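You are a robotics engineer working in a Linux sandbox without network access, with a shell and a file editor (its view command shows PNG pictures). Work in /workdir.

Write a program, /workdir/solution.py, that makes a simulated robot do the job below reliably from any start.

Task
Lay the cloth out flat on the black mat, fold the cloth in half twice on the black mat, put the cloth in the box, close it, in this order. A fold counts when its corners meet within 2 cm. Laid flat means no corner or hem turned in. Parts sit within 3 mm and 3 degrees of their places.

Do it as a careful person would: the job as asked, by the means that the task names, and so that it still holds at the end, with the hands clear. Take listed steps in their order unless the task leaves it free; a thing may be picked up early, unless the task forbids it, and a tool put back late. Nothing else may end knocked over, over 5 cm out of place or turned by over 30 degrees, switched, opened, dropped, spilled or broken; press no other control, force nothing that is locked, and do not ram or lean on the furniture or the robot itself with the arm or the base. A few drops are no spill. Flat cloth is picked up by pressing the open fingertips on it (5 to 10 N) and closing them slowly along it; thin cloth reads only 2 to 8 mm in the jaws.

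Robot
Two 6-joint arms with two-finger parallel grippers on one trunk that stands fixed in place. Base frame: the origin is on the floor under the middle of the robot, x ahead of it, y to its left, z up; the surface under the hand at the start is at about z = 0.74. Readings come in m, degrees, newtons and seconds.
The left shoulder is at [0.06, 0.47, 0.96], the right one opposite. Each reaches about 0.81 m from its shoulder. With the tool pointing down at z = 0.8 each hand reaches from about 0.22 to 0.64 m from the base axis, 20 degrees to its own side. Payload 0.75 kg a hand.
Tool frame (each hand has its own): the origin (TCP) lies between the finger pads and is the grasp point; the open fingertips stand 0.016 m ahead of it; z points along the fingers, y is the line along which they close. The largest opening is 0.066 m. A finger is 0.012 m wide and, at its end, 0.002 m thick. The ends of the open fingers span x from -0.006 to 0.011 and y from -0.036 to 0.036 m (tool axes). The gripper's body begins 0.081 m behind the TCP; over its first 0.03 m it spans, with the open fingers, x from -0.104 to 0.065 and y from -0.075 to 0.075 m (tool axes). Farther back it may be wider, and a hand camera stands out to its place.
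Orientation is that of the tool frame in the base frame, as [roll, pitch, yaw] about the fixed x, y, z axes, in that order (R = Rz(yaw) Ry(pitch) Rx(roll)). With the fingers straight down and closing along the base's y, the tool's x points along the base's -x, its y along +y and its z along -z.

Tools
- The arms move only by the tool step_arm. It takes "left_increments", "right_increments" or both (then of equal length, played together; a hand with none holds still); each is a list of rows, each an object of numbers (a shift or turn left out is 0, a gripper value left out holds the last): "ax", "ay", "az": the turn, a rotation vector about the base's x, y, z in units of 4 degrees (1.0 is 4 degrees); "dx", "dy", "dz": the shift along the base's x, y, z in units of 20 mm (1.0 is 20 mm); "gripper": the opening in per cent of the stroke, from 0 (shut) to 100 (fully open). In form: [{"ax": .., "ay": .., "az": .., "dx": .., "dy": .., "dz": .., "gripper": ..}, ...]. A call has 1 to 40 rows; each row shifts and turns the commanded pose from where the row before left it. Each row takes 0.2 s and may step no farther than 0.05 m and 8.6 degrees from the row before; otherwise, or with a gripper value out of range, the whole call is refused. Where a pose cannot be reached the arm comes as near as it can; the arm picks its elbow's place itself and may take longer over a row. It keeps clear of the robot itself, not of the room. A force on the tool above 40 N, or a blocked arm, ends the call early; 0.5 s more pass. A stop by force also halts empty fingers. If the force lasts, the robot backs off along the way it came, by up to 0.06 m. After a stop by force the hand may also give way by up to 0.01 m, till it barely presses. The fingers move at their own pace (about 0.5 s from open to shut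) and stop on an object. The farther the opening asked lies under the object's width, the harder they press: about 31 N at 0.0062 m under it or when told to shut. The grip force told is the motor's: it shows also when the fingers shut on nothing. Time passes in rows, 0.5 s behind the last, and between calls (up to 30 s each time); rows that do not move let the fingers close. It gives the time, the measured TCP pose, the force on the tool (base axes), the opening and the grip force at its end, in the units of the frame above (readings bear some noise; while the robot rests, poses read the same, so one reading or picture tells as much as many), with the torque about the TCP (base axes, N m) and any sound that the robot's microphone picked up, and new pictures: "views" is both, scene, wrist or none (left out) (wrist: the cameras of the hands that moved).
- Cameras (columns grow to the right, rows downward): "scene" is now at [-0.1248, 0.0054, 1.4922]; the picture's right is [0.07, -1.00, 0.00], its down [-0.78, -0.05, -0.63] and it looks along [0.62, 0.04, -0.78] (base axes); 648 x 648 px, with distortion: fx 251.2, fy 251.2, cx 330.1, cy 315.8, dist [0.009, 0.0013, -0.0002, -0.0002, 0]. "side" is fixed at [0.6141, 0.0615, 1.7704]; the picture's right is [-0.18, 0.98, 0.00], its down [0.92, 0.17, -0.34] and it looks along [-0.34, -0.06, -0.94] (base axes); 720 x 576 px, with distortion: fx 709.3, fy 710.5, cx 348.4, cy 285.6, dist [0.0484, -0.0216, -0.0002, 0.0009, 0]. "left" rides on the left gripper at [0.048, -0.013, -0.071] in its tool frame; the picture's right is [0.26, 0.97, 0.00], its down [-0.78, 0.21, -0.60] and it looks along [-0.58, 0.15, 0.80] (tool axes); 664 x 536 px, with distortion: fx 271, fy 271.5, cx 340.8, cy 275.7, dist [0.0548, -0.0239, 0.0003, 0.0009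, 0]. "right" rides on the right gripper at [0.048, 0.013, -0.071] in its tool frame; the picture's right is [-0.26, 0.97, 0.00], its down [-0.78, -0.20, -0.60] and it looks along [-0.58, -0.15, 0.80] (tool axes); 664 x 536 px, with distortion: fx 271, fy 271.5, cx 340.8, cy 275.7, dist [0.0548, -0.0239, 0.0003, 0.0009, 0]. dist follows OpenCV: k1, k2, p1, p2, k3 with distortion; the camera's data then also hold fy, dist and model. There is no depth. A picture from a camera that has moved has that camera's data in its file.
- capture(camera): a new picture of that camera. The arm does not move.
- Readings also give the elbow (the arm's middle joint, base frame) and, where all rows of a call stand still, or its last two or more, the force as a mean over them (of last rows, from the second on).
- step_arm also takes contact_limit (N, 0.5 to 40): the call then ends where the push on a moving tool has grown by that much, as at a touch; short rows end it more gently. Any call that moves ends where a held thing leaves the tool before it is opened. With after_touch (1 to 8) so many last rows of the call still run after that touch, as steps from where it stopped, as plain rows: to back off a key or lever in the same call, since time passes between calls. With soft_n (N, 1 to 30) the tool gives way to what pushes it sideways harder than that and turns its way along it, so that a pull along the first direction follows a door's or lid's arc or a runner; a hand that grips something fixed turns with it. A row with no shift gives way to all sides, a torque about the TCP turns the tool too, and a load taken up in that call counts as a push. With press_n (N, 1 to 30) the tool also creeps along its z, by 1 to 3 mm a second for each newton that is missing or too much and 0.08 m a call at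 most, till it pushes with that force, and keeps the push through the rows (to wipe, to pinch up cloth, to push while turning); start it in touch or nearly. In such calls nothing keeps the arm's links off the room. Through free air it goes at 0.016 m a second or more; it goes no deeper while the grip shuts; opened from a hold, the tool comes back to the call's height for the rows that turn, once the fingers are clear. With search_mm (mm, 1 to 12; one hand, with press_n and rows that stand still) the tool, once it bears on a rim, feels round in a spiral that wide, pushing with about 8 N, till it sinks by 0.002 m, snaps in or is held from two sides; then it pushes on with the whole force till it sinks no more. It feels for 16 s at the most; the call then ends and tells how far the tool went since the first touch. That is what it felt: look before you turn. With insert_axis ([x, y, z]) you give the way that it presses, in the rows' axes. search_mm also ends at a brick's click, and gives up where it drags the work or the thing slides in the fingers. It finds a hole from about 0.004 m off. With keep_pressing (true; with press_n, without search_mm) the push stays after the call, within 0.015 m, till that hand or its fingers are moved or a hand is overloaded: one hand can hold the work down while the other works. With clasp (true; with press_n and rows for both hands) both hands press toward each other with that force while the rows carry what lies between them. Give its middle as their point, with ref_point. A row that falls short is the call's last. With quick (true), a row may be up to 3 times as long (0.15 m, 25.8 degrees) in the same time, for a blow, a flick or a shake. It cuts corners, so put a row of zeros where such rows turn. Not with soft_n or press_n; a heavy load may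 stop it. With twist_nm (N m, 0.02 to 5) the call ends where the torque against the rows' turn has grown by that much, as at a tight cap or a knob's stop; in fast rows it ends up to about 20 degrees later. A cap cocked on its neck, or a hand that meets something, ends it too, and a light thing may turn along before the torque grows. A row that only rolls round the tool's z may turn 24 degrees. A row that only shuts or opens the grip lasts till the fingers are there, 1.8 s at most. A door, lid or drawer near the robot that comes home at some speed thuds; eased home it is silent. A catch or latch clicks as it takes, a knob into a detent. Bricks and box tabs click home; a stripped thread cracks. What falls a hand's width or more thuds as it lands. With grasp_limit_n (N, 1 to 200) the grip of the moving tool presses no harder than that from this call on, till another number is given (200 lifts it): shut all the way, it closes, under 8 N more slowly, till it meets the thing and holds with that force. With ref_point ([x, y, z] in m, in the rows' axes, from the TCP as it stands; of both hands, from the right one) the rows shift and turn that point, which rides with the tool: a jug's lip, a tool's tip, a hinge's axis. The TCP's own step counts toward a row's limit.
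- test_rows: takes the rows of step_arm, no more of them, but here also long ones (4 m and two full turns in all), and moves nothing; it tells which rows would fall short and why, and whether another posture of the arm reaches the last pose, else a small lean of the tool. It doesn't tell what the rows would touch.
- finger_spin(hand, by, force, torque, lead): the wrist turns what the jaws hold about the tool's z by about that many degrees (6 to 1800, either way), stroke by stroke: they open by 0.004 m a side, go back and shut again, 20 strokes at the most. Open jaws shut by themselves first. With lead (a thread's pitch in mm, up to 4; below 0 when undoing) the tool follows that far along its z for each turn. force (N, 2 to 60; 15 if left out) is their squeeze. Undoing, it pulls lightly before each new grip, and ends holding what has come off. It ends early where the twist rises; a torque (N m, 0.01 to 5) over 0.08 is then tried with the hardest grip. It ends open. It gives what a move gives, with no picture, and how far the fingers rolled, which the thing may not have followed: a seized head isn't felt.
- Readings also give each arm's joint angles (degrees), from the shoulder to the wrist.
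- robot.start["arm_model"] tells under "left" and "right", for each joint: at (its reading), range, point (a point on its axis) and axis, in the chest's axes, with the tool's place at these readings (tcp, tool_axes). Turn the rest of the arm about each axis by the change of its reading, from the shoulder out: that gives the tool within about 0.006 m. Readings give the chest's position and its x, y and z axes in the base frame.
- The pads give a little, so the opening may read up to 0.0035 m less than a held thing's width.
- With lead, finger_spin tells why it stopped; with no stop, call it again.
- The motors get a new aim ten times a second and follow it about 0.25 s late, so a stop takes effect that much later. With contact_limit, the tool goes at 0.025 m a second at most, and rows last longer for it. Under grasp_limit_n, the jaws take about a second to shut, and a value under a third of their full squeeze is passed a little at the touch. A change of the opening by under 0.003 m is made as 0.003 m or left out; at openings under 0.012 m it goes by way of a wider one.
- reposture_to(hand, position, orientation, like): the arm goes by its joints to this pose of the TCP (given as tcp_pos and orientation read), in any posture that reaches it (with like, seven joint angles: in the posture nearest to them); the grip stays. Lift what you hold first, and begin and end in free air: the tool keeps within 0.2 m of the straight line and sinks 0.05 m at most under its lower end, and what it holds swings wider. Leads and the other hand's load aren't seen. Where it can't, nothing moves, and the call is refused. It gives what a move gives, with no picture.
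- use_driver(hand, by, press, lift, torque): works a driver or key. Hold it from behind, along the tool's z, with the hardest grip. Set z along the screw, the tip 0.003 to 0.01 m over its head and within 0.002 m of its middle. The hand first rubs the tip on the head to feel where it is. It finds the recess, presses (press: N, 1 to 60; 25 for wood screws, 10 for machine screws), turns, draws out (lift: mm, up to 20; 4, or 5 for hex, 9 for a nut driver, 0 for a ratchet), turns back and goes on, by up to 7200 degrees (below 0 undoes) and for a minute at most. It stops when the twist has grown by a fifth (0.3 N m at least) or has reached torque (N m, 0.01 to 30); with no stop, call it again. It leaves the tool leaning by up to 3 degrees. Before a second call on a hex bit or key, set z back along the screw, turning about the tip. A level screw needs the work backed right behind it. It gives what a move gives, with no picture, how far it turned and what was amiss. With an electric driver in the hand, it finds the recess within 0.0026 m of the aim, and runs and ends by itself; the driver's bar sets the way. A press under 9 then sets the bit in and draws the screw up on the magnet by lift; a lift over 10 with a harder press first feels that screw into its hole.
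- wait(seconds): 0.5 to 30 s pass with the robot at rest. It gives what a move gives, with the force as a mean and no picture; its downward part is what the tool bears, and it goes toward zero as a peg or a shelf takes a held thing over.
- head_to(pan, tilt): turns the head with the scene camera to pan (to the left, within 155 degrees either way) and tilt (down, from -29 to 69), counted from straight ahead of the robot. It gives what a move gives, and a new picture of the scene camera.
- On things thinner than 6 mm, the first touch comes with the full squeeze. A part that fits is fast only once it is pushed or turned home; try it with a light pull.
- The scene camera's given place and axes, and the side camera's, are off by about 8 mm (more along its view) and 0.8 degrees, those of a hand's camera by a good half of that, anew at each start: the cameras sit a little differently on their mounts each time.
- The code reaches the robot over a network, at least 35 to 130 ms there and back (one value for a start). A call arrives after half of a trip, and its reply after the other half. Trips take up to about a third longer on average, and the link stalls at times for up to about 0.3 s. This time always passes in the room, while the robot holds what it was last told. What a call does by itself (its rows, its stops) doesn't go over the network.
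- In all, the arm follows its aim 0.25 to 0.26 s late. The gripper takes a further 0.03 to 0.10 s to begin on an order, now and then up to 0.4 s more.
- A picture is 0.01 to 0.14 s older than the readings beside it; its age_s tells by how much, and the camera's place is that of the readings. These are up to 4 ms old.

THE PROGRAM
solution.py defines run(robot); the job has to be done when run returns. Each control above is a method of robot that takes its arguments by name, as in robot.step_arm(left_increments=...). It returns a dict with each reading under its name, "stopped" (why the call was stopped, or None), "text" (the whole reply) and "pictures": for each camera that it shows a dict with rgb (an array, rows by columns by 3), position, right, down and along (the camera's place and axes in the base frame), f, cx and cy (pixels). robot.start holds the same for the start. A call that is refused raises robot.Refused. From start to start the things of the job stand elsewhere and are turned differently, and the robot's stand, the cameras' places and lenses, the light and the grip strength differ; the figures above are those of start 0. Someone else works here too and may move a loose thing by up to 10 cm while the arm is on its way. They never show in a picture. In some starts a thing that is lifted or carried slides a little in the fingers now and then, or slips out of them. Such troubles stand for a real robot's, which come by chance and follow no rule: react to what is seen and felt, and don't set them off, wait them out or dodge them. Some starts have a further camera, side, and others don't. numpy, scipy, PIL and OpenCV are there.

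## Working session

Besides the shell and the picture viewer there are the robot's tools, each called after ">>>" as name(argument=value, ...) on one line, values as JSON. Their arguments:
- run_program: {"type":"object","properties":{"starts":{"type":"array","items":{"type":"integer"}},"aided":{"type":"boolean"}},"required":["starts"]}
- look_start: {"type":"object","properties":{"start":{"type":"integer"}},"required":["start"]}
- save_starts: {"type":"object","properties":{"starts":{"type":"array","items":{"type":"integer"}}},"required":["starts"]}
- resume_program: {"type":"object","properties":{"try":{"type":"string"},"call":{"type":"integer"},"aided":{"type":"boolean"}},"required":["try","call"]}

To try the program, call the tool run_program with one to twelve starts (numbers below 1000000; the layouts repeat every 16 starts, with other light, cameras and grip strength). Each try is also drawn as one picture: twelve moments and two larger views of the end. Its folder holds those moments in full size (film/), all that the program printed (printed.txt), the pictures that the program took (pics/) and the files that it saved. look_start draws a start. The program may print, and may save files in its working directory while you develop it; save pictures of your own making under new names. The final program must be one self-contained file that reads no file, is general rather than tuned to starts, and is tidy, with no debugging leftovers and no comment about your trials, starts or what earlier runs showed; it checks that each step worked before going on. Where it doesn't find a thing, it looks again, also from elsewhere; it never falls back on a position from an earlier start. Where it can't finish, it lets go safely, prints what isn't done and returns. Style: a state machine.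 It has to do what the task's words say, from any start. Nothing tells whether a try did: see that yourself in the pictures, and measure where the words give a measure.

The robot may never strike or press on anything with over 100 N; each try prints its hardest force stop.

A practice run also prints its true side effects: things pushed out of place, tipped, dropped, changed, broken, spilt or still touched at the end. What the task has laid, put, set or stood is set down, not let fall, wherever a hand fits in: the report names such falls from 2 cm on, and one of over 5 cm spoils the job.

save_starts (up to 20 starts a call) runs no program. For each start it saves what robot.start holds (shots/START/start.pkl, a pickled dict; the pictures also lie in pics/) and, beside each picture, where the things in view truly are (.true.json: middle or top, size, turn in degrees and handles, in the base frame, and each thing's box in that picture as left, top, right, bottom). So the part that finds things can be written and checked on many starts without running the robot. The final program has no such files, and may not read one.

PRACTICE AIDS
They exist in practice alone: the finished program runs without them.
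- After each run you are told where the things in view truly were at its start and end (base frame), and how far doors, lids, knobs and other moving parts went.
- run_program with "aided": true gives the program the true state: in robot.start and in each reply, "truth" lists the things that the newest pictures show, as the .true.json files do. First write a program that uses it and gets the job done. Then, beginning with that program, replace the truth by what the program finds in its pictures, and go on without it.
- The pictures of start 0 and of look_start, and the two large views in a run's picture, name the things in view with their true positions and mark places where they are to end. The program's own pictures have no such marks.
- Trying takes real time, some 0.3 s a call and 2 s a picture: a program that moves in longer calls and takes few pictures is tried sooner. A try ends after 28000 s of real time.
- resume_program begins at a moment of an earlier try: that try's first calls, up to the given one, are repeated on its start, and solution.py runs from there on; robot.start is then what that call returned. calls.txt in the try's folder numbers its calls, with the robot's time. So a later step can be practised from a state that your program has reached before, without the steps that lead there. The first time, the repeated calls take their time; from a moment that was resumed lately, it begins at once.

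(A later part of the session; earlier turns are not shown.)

View /workdir/view/m.png

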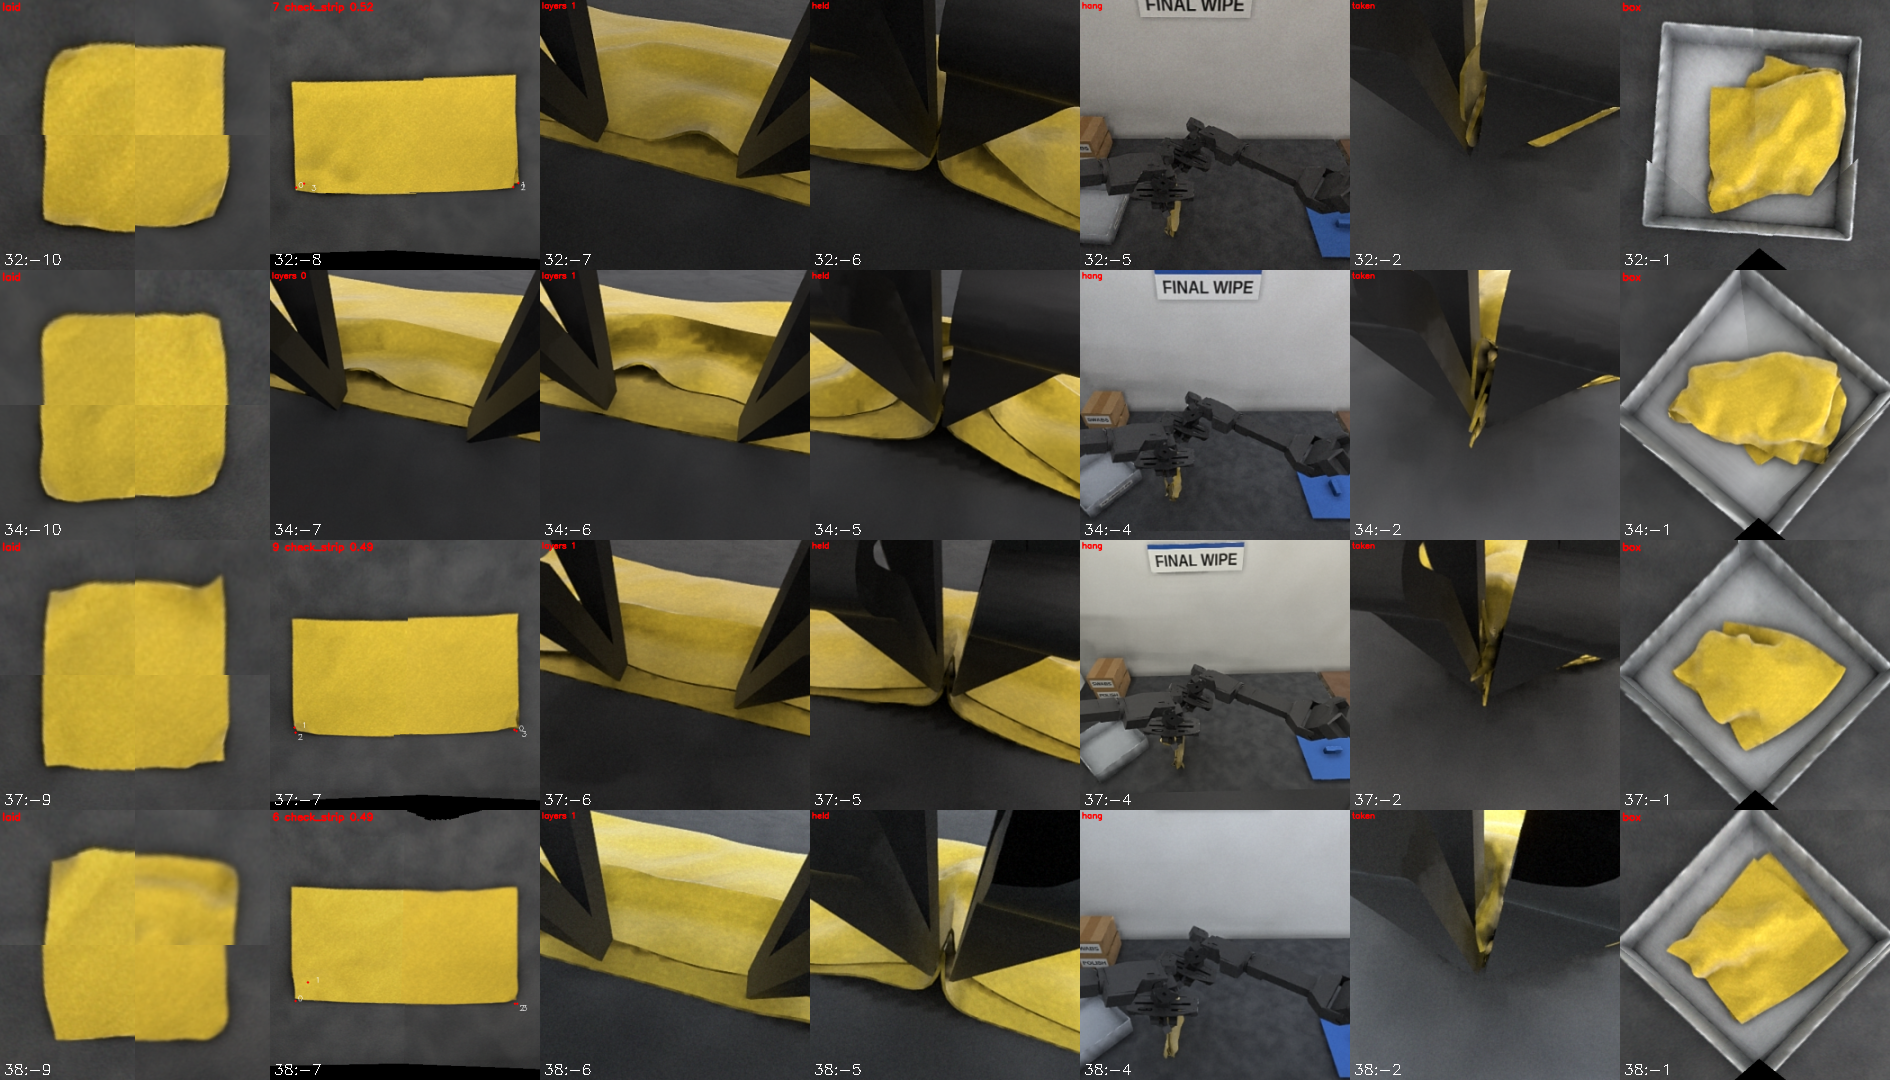

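```bash
cd /workdir; wc -l src/*.py; ls dev | head -100; cat dev/mk.sh dev/mkm.sh dev/full.py
```

```text
   94 src/a_head.py
  352 src/b_arm.py
  218 src/c_rigid.py
  140 src/d_room.py
  303 src/e_sight.py
  179 src/f_hands.py
  139 src/g_box.py
   93 src/g_spread.py
  175 src/h_fold.py
  197 src/i_job.py
    4 src/z_run.py
 1894 total
_state.py
base.py
brief.py
cal1.py
cal2.py
cal3.py
common.py
corn.py
cyc.py
devhdr.py
e1.py
e10.py
e11.py
e12.py
e13.py
e14.py
e15.py
e16.py
e17.py
e18.py
e19.py
e2.py
e20.py
e21.py
e22.py
e23.py
e24.py
e25.py
e26.py
e27.py
e28.py
e29.py
e3.py
e30.py
e31.py
e32.py
e33.py
e34.py
e35.py
e36.py
e37.py
e38.py
e39.py
e4.py
e40.py
e41.py
e42.py
e43.py
e44.py
e45.py
e5.py
e6.py
e7.py
e8.py
e9.py
fitcoll.py
fitcoll2.py
fold.py
fr.py
fr2.py
full.py
hdr.py
iron.py
kin.py
lab.py
lg
lib0.py
mk.sh
mkm.sh
mkr.sh
mock.py
mont.py
obs.py
off.py
pick.py
res
s.py
sh.py
sh2.py
sh3.py
sh4.py
sh5.py
t.py
t_box.py
t_cal.py
t_col.py
t_fr.py
t_geo.py
t_handle.py
t_model.py
t_reach.py
u.py
v.py
w.py
x.py
y.py
z.py
#!/bin/bash
cd /workdir; cat src/[a-y]_*.py dev/devhdr.py dev/common.py "$@" > solution.py; python3 -m py_compile solution.py && echo built
#!/bin/bash
# mkm.sh "RUN:TAG RUN:TAG" files...
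cd /workdir; list=$1; shift
python3 - <<P
import base64,pickle,re
S={}
for it in "$list".split():
    run,tag=it.split(':'); b=open('runs/%s/%s.pkl'%(run,tag),'rb').read(); t=pickle.loads(b)['t']; S[it]=(t,base64.b64encode(b).decode())
    print(it,[l.split()[0] for l in open('runs/%s/calls.txt'%run) if re.search(r'\b%s\b'%re.escape('%.1f'%t),l[:60])])
open('dev/_state.py','w').write('STATES=%r\n'%S)
P
dev/mk.sh dev/_state.py "$@"
import traceback
def run(robot):
    global JOB
    job = Job(robot); JOB = Lab(job.rig, job.room); JOB.limit = 640
    try: job.run()
    except SystemExit: log('TIME')
    except Exception: log(traceback.format_exc())
    log('END t=%.0f' % job.rig.reply['time'], job.visits); JOB.truth('end')
```

```bash
cd /workdir; cat src/a_head.py src/f_hands.py
```

```text
"""Spread a crumpled cloth, fold it twice, put it in its box and close the box."""
import math

import cv2
import numpy as np
from scipy import ndimage
from scipy.optimize import least_squares
from scipy.spatial import ConvexHull
from scipy.spatial.transform import Rotation

SIDES = ("left", "right")
SIGN = {"left": 1.0, "right": -1.0}
OTHER = {"left": "right", "right": "left"}
NEAREST_HAND = {"box": "left", "lid": "right"}
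UP = np.array([0.0, 0.0, 1.0])

TABLE = 0.740                 # height of the mat
TIP = 0.016                   # fingertips ahead of the TCP
STROKE = 0.066                # largest opening of the jaws
BOX_HALF, BOX_HEIGHT = 0.108, 0.060
LID_PLATE = (0.010, 0.014)    # lower and upper face of the lid's plate over its foot
LID_HEIGHT = 0.039            # top of its handle
SEAT = BOX_HEIGHT - LID_PLATE[0]      # the foot of the lid over the mat when the box is closed
CLOTH = 0.315                 # side of the cloth


class Trouble(Exception):
    """A step cannot be carried out."""


# ---------------------------------------------------------------- geometry

def rot_x(deg):
    c, s = math.cos(math.radians(deg)), math.sin(math.radians(deg))
    return np.array([[1, 0, 0], [0, c, -s], [0, s, c]])


def rot_y(deg):
    c, s = math.cos(math.radians(deg)), math.sin(math.radians(deg))
    return np.array([[c, 0, s], [0, 1, 0], [-s, 0, c]])


def rot_z(deg):
    c, s = math.cos(math.radians(deg)), math.sin(math.radians(deg))
    return np.array([[c, -s, 0], [s, c, 0], [0, 0, 1]])


def turn(vector):
    """Matrix of a rotation vector in degrees."""
    return cv2.Rodrigues(np.radians(np.asarray(vector, float)))[0]


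def turn_vector(matrix):
    return Rotation.from_matrix(matrix).as_rotvec(degrees=True)


def norm(v):
    return float(np.linalg.norm(v))


def unit(v):
    return np.asarray(v, float) / max(norm(v), 1e-9)


def heading(v):
    return math.degrees(math.atan2(v[1], v[0]))


def direction(deg):
    return np.array([math.cos(math.radians(deg)), math.sin(math.radians(deg))])


def across(v):
    return np.array([-v[1], v[0]])


def wrap(deg, period=360.0):
    return (deg + period / 2) % period - period / 2


def at_height(xy, z):
    return np.array([xy[0], xy[1], z], float)


def hand_axes(closing, lean=0.0):
    """Fingers down, closing along the heading `closing`, leaned about that line."""
    return rot_z(closing - 90.0) @ rot_y(180.0 - lean)


def square(place, half):
    """The four corners of a square at place = (x, y, yaw)."""
    u = direction(place[2]) * half
    return np.array([place[:2] + a * u + b * across(u) for a, b in ((1, 1), (-1, 1), (-1, -1), (1, -1))])



# ---------------------------------------------------------------- handling cloth

class Hands:
    """Pinches, carries, stretches and lays cloth."""
    PRESS = 11.0              # newtons on the mat during a pinch
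    HELD = 0.0009             # least opening with cloth in the jaws

    def __init__(self, rig, room):
        self.rig, self.room, self.arms = rig, room, rig.arms

    def pose(self, side):
        return self.arms[side].p.copy(), self.arms[side].R.copy()

    def tip(self, side):
        return tip_of(self.pose(side))

    def holds(self, side):
        return self.HELD < self.arms[side].opening < 0.02

    def span(self):
        return norm(self.tip("left") - self.tip("right"))

    def touch_down(self, poses, force=PRESS):
        """Sets the fingertips on what lies under them, in steps that all lead downwards, and presses."""
        for height in (0.017, 0.009):
            self.rig.go({side: raised(pose, height) for side, pose in poses.items()}, step=0.012)
        falling = dict(poses)
        for height in (0.001, -0.003, -0.007, -0.011):
            self.rig.go({side: raised(pose, height) for side, pose in falling.items()}, step=0.005, contact=True)
            falling = {side: pose for side, pose in falling.items() if self.arms[side].p[2] < pose[0][2] + height + 0.0025}
            if not falling:
                break
        self.press(poses, force)

    def press(self, sides, force=PRESS):
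        """Presses the fingertips down where they are."""
        for _ in range(4):
            heights = {side: self.arms[side].p[2] for side in sides}
            for side in sides:
                self.arms[side].goal = self.arms[side].q.copy()
            self.rig.play({side: [(self.arms[side].goal, None, force)] * 2 for side in sides}, contact=True)
            if max(heights[side] - self.arms[side].p[2] for side in sides) < 0.0012:
                break

    def rub(self, paths, force=PRESS):
        """Follows paths of (pose, opening) pressed on the mat; what the hands lag is added to their aim."""
        extra = {side: UP * (self.arms[side].p[2] - path[0][0][0][2]) for side, path in paths.items()}
        length = len(next(iter(paths.values())))
        for first in range(1, length + 4, 4):
            parts = {side: path[first:first + 4] or path[-1:] * 2 for side, path in paths.items()}
            rows = {side: [(self.arms[side].joints_for(p + extra[side], R), opening, force) for (p, R), opening in part]
                    for side, part in parts.items()}
            for _ in range(4):
                if self.rig.play(rows, contact=True):
                    break
                rows = {side: part[-1:] * 2 for side, part in rows.items()}
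            for side, part in parts.items():
                lag = extra[side][:2] + (part[-1][0][0] - self.arms[side].p)[:2]
                extra[side][:2] = lag * min(1.0, 0.02 / max(norm(lag), 1e-9))

    def approach(self, grips):
        """Brings the open fingers over their places; hands close together come in from outside."""
        poses = {grip.side: grip.pose for grip in grips}
        outward = {side: np.zeros(2) for side in poses}
        if len(grips) == 2 and norm(grips[0].pose[0] - grips[1].pose[0]) < 0.27:
            outward = {side: unit(pose[0] - self.arms[side].shoulder)[:2] * -0.05 for side, pose in poses.items()}
        high = self.room.bend({side: raised(moved(pose, outward[side]), 0.12) for side, pose in poses.items()}, poses)
        self.rig.swing(high, {grip.side: grip.opening for grip in grips}, rest=0)
        self.rig.go({side: raised(pose, 0.05) for side, pose in poses.items()})

    def shut(self, sides):
        """Shuts the pressed fingers slowly, and goes on where cloth that shifts in the jaws has stopped the robot."""
        for _ in range(3):
            steps = {side: self.arms[side].opening * np.array([0.8, 0.55, 0.3, 0.0]) for side in sides}
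            if self.rig.play({side: [(self.arms[side].goal, opening * (opening > 0.012), self.PRESS) for opening in steps[side]]
                              for side in sides}, contact=True):
                break

    def gather(self, grips, lift):
        """From over their places, shuts the fingers on the cloth and lifts it."""
        poses = {grip.side: grip.pose for grip in grips}
        self.touch_down(poses)
        log('  LANDED', {k: ((self.arms[k].p - p[0]) * 1000).round(1) for k, p in poses.items()})  #dev
        self.shut(poses)
        self.keep_going({side: [raised(pose, lift)] for side, pose in poses.items()}, step=0.01)
        log('  PINCH', {g.side: (self.arms[g.side].opening, round(lean_of(g.pose))) for g in grips})  #dev

    def pinch(self, grips, lift=0.014, tries=1):
        """Takes the cloth with these grips; a hand that misses tries again. True if every hand holds."""
        for attempt in range(tries):
            if attempt:
                self.rig.swing({grip.side: raised(grip.pose, 0.028) for grip in grips}, {grip.side: grip.opening for grip in grips}, rest=3)
            self.gather(grips, lift)
            grips = [grip for grip in grips if not self.holds(grip.side)]
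            if not grips:
                return True
        return False

    def drag(self, poses, shifts, force, openings=(None, None)):
        """Draws the pressed fingertips along."""
        count = max(4, math.ceil(max(map(norm, shifts.values())) / 0.006))
        self.rub({side: [(moved(poses[side], shift * t), openings[0] and openings[0] + (openings[1] - openings[0]) * t)
                         for t in np.linspace(0, 1, count + 1)] for side, shift in shifts.items()}, force)

    def shove(self, shifts, force):
        """Draws the pressed fingertips along until they have truly gone this far."""
        starts = {side: self.pose(side) for side in shifts}
        aims = {side: np.zeros(2) for side in shifts}
        for _ in range(20):
            lacks = {side: shift - (self.arms[side].p - starts[side][0])[:2] for side, shift in shifts.items()}
            lacks = {side: lack for side, lack in lacks.items() if lack @ unit(shifts[side]) > 0.0012}
            if not lacks:
                break
            for side, lack in lacks.items():
                aims[side] = aims[side] + lack * min(1.0, 0.007 / norm(lack))
            self.rig.play({side: [(self.arms[side].joints_for(*moved(starts[side], aims[side])), None, force)] for side in lacks}, contact=True)

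    def keep_going(self, routes, **options):
        """Follows the routes, and takes them up again where a stop was only cloth shifting."""
        for _ in range(5):
            if self.rig.follow(routes, **options) or not self.rig.slipped():
                break
            offs = np.sum([[norm(p - self.arms[side].p) + 0.003 * norm(turn_vector(R @ self.arms[side].R.T)) for p, R in route]
                           for side, route in routes.items()], axis=0)
            routes = {side: route[min(int(offs.argmin()) + 1, len(route) - 1):] for side, route in routes.items()}

    def plan(self, ways, step=0.022, without=(), start=None):
        """Poses along ways = {side: [(fingertips, heading of the closing line)]}, as upright as may be."""
        last = start or {side: self.arms[side].pose_at(self.arms[side].goal) for side in ways}
        before, routes = dict(last), {side: [] for side in ways}
        for leg in zip(*ways.values()):
            after = {side: with_tip(np.asarray(tip, float), hand_axes(closing)) for side, (tip, closing) in zip(ways, leg)}
            moves = {side: (tip_of(after[side]) - tip_of(before[side]), turn_vector(after[side][1] @ before[side][1].T)) for side in ways}
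            count = math.ceil(max(max(norm(d) / step, norm(w) / 6.0, 1.0) for d, w in moves.values()))
            for t in np.arange(1, count + 1) / count:
                last = self.room.bend({side: with_tip(tip_of(before[side]) + d * t, turn(w * t) @ before[side][1])
                                       for side, (d, w) in moves.items()}, last, without)
                for side in ways:
                    routes[side].append(last[side])
            before = after
        return routes

    def carry(self, ways, step=0.022, without=(), **options):
        self.keep_going(self.plan(ways, step, without), step=0.04, twist=7.5, **options)

    def closing(self, side):
        return heading(self.arms[side].R[:, 1])

    def stretch(self, limit):
        """Moves the hands apart until the cloth holds them back; returns their distance."""
        poses = {side: self.arms[side].pose_at(self.arms[side].goal) for side in SIDES}
        along = unit(poses["left"][0] - poses["right"][0])
        lags, pulled = [], 0.0
        while self.span() < limit and pulled < 0.3 and all(map(self.holds, SIDES)):
            pulled += 0.016
            self.rig.go({side: (p + along * SIGN[side] * pulled / 2, R) for side, (p, R) in poses.items()}, contact=True)
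            lags.append(pulled - self.span())
            if self.rig.stopped or lags[-1] - min(lags) > 0.008:
                break
        return self.span()

    def set_down(self, sides):
        """Lowers the hands until what they hold rests on something."""
        drop = min(self.tip(side)[2] for side in sides) - TABLE - 0.012
        poses = {side: self.pose(side) for side in sides}
        if drop > 0.0:
            low = self.room.bend({side: raised(pose, -drop) for side, pose in poses.items()}, poses, without=("box", "lid"))
            self.rig.go(low, step=0.01, contact=True, contact_limit=12)

    def let_go(self, sides, opening=0.04):
        self.rig.play({side: [(self.arms[side].goal, opening * t, 0.0) for t in (0.3, 0.6, 1, 1)] for side in sides})
        self.lift_off(sides)

    def lift_off(self, sides):
        poses = {side: self.pose(side) for side in sides}
        high = self.room.above(poses)
        self.keep_going({side: [raised(pose, 0.03), high[side]] for side, pose in poses.items()}, step=0.02, rest=0)
```

```bash
cd /workdir; cat src/g_spread.py src/h_fold.py
```

```text
# ---------------------------------------------------------------- spreading

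class Spreader:
    """Takes the cloth by two corners, lets it hang between the hands and lays it down trailing."""
    LANE = -0.005                 # y of the laid cloth's middle
    NEAR, FAR = 0.275, 0.56       # x of the hands at the end of a lay towards or away from the robot
    DEEP, SHALLOW = (0.018, 0.050), (0.008, 0.042)      # a bite: how far in from the tip, and how wide

    def __init__(self, rig, room, eyes, hands):
        self.rig, self.room, self.eyes, self.hands = rig, room, eyes, hands
        self.held = []            # where the corners that were held last have been laid
        self.missed = False
        self.chance = np.random.default_rng(0)

    def corner_grips(self, side, tip, bite):
        """One finger comes down beyond the tip and draws the cloth against the other."""
        return self.room.grips(side, tip.point - tip.outward * bite[0], heading(tip.outward), bite[1], leeway=30)

    def choose(self, outline):
        """The tips to take, by hand, and the grips for them; corners that hung free are the safest."""
        tips = outline.tips()[:8]
        wide = outline.area > 0.6 * CLOTH ** 2
        doubts = [tip.doubt + self.chance.normal(0.0, 0.2) + (2.0 if wide else 3.5) * any(norm(tip.point - p) < 0.07 for p in self.held) for tip in tips]
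        bite = self.SHALLOW if wide and not self.missed else self.DEEP
        grips = [{side: self.corner_grips(side, tip, bite) for side in SIDES} for tip in tips]
        pairs = []
        for a, left in enumerate(tips):
            for b, right in enumerate(tips):
                gap = norm(left.point - right.point)
                if gap > 0.08 and (left.point - right.point)[1] > -0.3 * gap:
                    short = 50 * max(0.0, 0.29 - gap) if wide else 10 * max(0.0, 0.24 - gap)
                    pairs.append((doubts[a] + doubts[b] + 60 * max(0.0, gap - 0.33) + short, a, b))
        pairs.sort()
        for cost, a, b in pairs:
            both = self.room.together(grips[a]["left"], grips[b]["right"], 0.04)
            if both and cost < pairs[0][0] + 4.0:
                return {"left": tips[a], "right": tips[b]}, both
        single = [(doubt + options[side][0].cost / 30 - 8.0 * SIGN[side] * (tip.point - outline.middle)[1], k, side)
                  for k, (tip, doubt, options) in enumerate(zip(tips, doubts, grips)) for side in SIDES if options[side]]
        if not single:
            raise Trouble("the cloth is out of reach")
        _, k, side = min(single)
        return {side: tips[k]}, grips[k][side][:1]

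    def step(self, outline):
        """One go at opening the cloth further."""
        tips, grips = self.choose(outline)
        JOB.chosen(tips, grips)  #dev
        if len(grips) == 1:
            self.rig.park([OTHER[grips[0].side]])
        self.hands.approach(grips)
        self.missed = not self.hands.pinch(grips, lift=0.02)
        if self.missed:
            self.hands.let_go(list(tips))
        elif len(grips) == 1:
            self.draw_out(grips[0].side)
        else:
            line = tips["left"].point - tips["right"].point
            self.lay(tips, 1.0 if (outline.middle - tips["left"].point) @ across(line) > 0 else -1.0)

    def draw_out(self, side):
        """Draws one held corner to the near side of its own hand."""
        hands = self.hands
        end = np.array([0.30, self.LANE + 0.16 * SIGN[side]])
        hands.carry({side: [(point, hands.closing(side)) for point in (at_height(hands.tip(side), 0.86), at_height(end, 0.80), at_height(end, 0.755))]})
        hands.let_go([side])
        self.held = []

    def lay(self, tips, way):
        """Lays the cloth with the hands going away from the robot (way 1) or towards it (way -1)."""
        hands = self.hands
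        outward = {side: direction(SIGN[side] * (90.0 - 45.0 * way)) for side in SIDES}
        first = {side: hands.closing(side) for side in SIDES}
        twist = {side: wrap(heading(outward[side]) - heading(tips[side].outward)) for side in SIDES}
        closing = {side: first[side] + twist[side] for side in SIDES}
        span = max(min(hands.span(), 0.17), hands.span() - 0.03)
        start, end = 0.42 - 0.05 * way, self.FAR if way > 0 else self.NEAR
        line, middle = hands.tip("left") - hands.tip("right"), (hands.tip("left") + hands.tip("right")) / 2
        ways = {side: [(at_height(hands.tip(side), 0.84), first[side])] for side in SIDES}
        for t in np.linspace(0.25, 1.0, 4):
            point = at_height(middle[:2] + t * (np.array([start, self.LANE]) - middle[:2]), 0.84 + 0.23 * t)
            half = direction(heading(line) + t * wrap(90.0 - heading(line))) * span / 2
            for side in SIDES:
                ways[side].append((point + at_height(half, 0.0) * SIGN[side], first[side] + twist[side] * t))
        hands.carry(ways)
        span = hands.stretch(0.40)
        JOB.hung(span)  #dev
        span = min(span - 0.010, 0.38)
        way_down = ((0.32, 1.07), (0.29, 1.0), (0.13, 0.83), (0.04, 0.775), (0.0, 0.752))
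        hands.carry({side: [((end - way * back, self.LANE + SIGN[side] * span / 2, z), closing[side]) for back, z in way_down] for side in SIDES})
        self.held = [hands.tip(side)[:2] for side in SIDES]
        hands.let_go(SIDES)


# ---------------------------------------------------------------- folding

class Folder:
    """Folds by lifting the fold line and laying the two halves down together, their corners trailing."""
    HANG = 0.92               # height of the fingertips while the halves hang free
    OPENING = 0.052
    LEAN = 18                 # of the fingers that take two hems at once
    HEEL = np.array([0.008, 0.0, TIP])      # the edge of the fingertips that then touches
    LAYER = 0.0012            # thickness of the cloth
    FIRST_WAY = ((0.02, 0.878), (0.14, 0.785), (0.19, 0.762), (0.205, 0.753))       # distance gone and height
    SECOND_WAY = ((0.01, 0.892), (0.065, 0.878), (0.155, 0.80), (0.185, 0.765), (0.20, 0.753))

    def __init__(self, rig, room, hands):
        self.rig, self.room, self.hands = rig, room, hands

    def lay(self, start, way, descent, line):
        """Carries the held fold line to `start`, turns it to the heading `line` and lays it down along `way`."""
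        hands = self.hands
        tips = {side: hands.tip(side)[:2] for side in SIDES}
        middle = (tips["left"] + tips["right"]) / 2
        tips = {side: tip + unit(tip - middle) * 0.002 for side, tip in tips.items()}
        twist = wrap(line - heading(tips["left"] - tips["right"]))
        course = [(middle, 0.80, 0.0), (middle, self.HANG, 0.0), (start, self.HANG, twist)]
        course += [(start + way * gone, z, twist) for gone, z in descent]
        ways = {side: [(at_height(point, z) + rot_z(angle) @ at_height(tips[side] - middle, 0.0), hands.closing(side) + angle)
                       for point, z, angle in course] for side in SIDES}
        hands.carry({side: points[:3] for side, points in ways.items()}, step=0.015, rest=2)
        JOB.truth('hang %s' % [self.rig.arms[k].opening for k in SIDES]); JOB.side_shot('hang')  #dev
        hands.carry({side: points[3:] for side, points in ways.items()}, step=0.015, rest=2)
        JOB.truth('laid %s' % [self.rig.arms[k].opening for k in SIDES])  #dev
        hands.let_go(SIDES)

    def once(self, square):
        """Folds the flat cloth across the middle of its left and right hems."""
        corners = square.corners
        middles = {"left": (corners[0] + corners[3]) / 2, "right": (corners[1] + corners[2]) / 2}
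        line = unit(middles["left"] - middles["right"])
        grips = self.room.together(*[self.room.grips(side, middles[side] - SIGN[side] * line * 0.010, heading(across(line)), self.OPENING)
                                     for side in SIDES], 0.04)
        if not grips:
            raise Trouble("the hems are out of reach")
        self.hands.approach(grips)
        if self.hands.pinch(grips, tries=3):
            self.lay(np.array([0.228, -0.02]), direction(0.0), self.FIRST_WAY, 90.0)
        else:
            self.hands.let_go(SIDES)

    def heel_pose(self, point, line):
        R = hand_axes(heading(across(line)), self.LEAN)
        return at_height(point, TABLE + 0.002) - R @ self.HEEL, R

    def feel(self, point, line, within):
        """Sets the heel of the left fingers down on this point, to within so much along the line; returns its height."""
        arm, aim = self.rig.arms["left"], point
        for _ in range(3):
            if self.hands.tip("left")[2] < TABLE + 0.02:
                self.rig.go({"left": raised(self.hands.pose("left"), 0.03)})
            self.hands.touch_down({"left": self.heel_pose(aim, line)})
            heel = arm.p + arm.R @ self.HEEL
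            miss = heel[:2] - point
            if abs(miss @ line) < within and norm(miss) < within + 0.002:
                break
            aim = aim - 0.5 * miss
        log('  FEEL', (1000 * miss).round(1), round(1000 * (heel[2] - TABLE), 2), arm.force)  #dev
        return heel[2]

    def take_hems(self, hem, line):
        """The left hand takes both layers of the strip at this point of its hems; True if it holds them.

        A pinch gathers only the layer that the fingers rest on. So the upper hem is pushed back a little, and the
        fingers, leaning over it, gather the lower one into a loop that carries the upper one up between them.
        """
        hands, inset = self.hands, 0.004
        if self.room.clearance(*self.heel_pose(hem - line * 0.009, line), self.OPENING) < 0.003:
            raise Trouble("there is no room at the hems")
        self.rig.park(["right"])
        hands.approach([Grip("left", self.heel_pose(hem, line), None, self.OPENING, 0.0)])
        mat = self.feel(hem - line * 0.009, line, 0.004)
        layers = round((self.feel(hem + line * 0.006, line, 0.003) - mat) / self.LAYER)
        for push in (0.020 if layers > 1 else 0.014, 0.014, 0.014, 0.014):
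            self.feel(hem + line * (inset + 0.012), line, 0.005)
            hands.press(["left"], 6.0)
            hands.shove({"left": line * push}, 6.0)
            before = layers  #dev
            layers = round((self.feel(hem + line * inset, line, 0.0016) - mat) / self.LAYER)
            log('  LAYERS', before, layers, inset); JOB.wide('left', 'layers %d' % layers)  #dev
            if layers == 1:
                break
            inset += 0.005 * (layers < 1)
        hands.shut(["left"])
        hands.keep_going({"left": [raised(hands.pose("left"), 0.012)]}, step=0.01)
        log('  HEMS', self.rig.arms['left'].opening); JOB.wide('left', 'held')  #dev
        return hands.holds("left")

    def take_fold(self, point, line):
        """The right hand comes in low beside the left one and pinches the strip's folded edge; True if it holds it."""
        rig, room, along = self.rig, self.room, across(line)
        tip = at_height(self.hands.tip("left"), TABLE + 0.012)
        lefts = [Grip("left", with_tip(tip, hand_axes(heading(along), lean)), heading(along), 0.0, 0.4 * lean) for lean in range(self.LEAN, 46, 3)]
        lefts = [grip for grip in lefts if rig.arms["left"].margin(*grip.pose) > 3.0 and room.clearance(*grip.pose) > 0.006]
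        grips = room.together(lefts, room.grips("right", point - line * 0.006, heading(along), self.OPENING), 0.016)
        if not grips:
            raise Trouble("the folded edge is out of reach")
        left, right = grips
        self.hands.keep_going({"left": [left.pose]}, step=0.01)
        rig.swing({"right": raised(moved(right.pose, -along * 0.10), 0.06)}, self.OPENING, rest=0)
        rig.follow({"right": [raised(moved(right.pose, -along * 0.07), 0.035), raised(right.pose, 0.025)]}, rest=0)
        return self.hands.pinch([right], tries=3)

    def twice(self, outline, square):
        """Folds the strip across the middle of its hems, which are near, and of its folded edge."""
        along = unit(square.corners[0] + square.corners[3] - square.corners[1] - square.corners[2])
        line = -across(along)
        depths = (outline.rim[np.abs((outline.rim - square.middle) @ along) < 0.03] - square.middle) @ line
        hem, fold = (square.middle + line * np.median(part) for part in (depths[depths < 0], depths[depths > 0]))
        if not self.take_hems(hem, line):
            self.hands.let_go(["left"])
        elif self.take_fold(fold, line) and self.hands.holds("left"):
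            self.lay(np.array([(hem[0] + fold[0]) / 2, 0.10]), direction(-90.0), self.SECOND_WAY, 180.0)
        else:
            self.hands.let_go(SIDES)

    def corner_grip(self, square):
        """Brings the left hand, wide open, across the corner where the four corners of the cloth lie."""
        out = square.outward[0]
        grips = self.room.grips("left", square.corners[0] - out * 0.024, heading(across(out)), STROKE, leeway=15)
        if not grips:
            raise Trouble("the folded cloth is out of reach")
        self.rig.park(["right"])
        self.hands.approach(grips[:1])
        return grips[0]

    def herd(self, square):
        """Pushes the four corners together from both sides."""
        grip = self.corner_grip(square)
        self.hands.touch_down({"left": grip.pose}, 5.0)
        self.hands.drag({"left": grip.pose}, {"left": np.zeros(2)}, 5.0, (STROKE, 0.022))
        self.hands.let_go(["left"], 0.045)

    def stow(self, square):
        """Lifts the folded cloth by its four corners and lays it along a diagonal of the box; False if it was not picked up."""
        hands, out, box = self.hands, square.outward[0], self.room.places["box"]
        if not hands.pinch([self.corner_grip(square)]):
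            hands.let_go(["left"])
            return False
        JOB.truth('taken'); JOB.wide('left', 'taken')  #dev
        length = CLOTH / math.sqrt(2) - 0.02
        way = max((direction(box[2] + 45.0 + 90.0 * k) for k in range(4)), key=lambda way: way @ out)
        floor, high = TABLE + 0.004, TABLE + BOX_HEIGHT + length + 0.03
        here, first = hands.tip("left")[:2], hands.closing("left")
        last = first + wrap(heading(way) - heading(out))
        hands.carry({"left": [(at_height(here - out * back, z), first) for back, z in ((0.02, 0.83), (0.09, 0.93), (0.10, high))]
                     + [(at_height(box[:2] - way * 0.07, z), last) for z in (high, floor + length + 0.01)]}, step=0.015, rest=3)
        JOB.truth('over %s' % self.rig.arms['left'].opening)  #dev
        hands.carry({"left": [(at_height(box[:2] + way * gone, floor + z), last) for gone, z in
                              ((-0.05, length - 0.025), (0.02, 0.11), (0.07, 0.045), (0.085, 0.008))]}, step=0.012, without=("box",))
        JOB.truth('in %s' % self.rig.arms['left'].opening)  #dev
        hands.let_go(["left"], 0.02)
        return True

    def retrieve(self, spots):
        """Pinches the cloth at the most central of these spots in the box and takes it back to the mat."""
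        hands, box = self.hands, self.room.places["box"]
        covered = (np.linalg.norm(spots[:, None] - spots[None, ::4], axis=2) < 0.025).sum(1)
        spot = spots[np.argmax(covered / covered.max() - 8.0 * np.linalg.norm(spots - box[:2], axis=1))]
        grips = self.room.grips("left", spot, box[2], 0.05, leeway=45, height=TABLE + 0.004, without=("box",))
        if not grips:
            raise Trouble("the cloth in the box is out of reach")
        hands.approach(grips[:1])
        if hands.pinch(grips[:1], tries=2):
            way = (at_height(spot, 0.90), at_height(spot, 1.08), (0.46, 0.0, 1.08), (0.45, -0.02, 0.95), (0.36, 0.06, 0.755))
            hands.carry({"left": [(point, hands.closing("left")) for point in way]}, without=("box",))
        hands.let_go(["left"])
```

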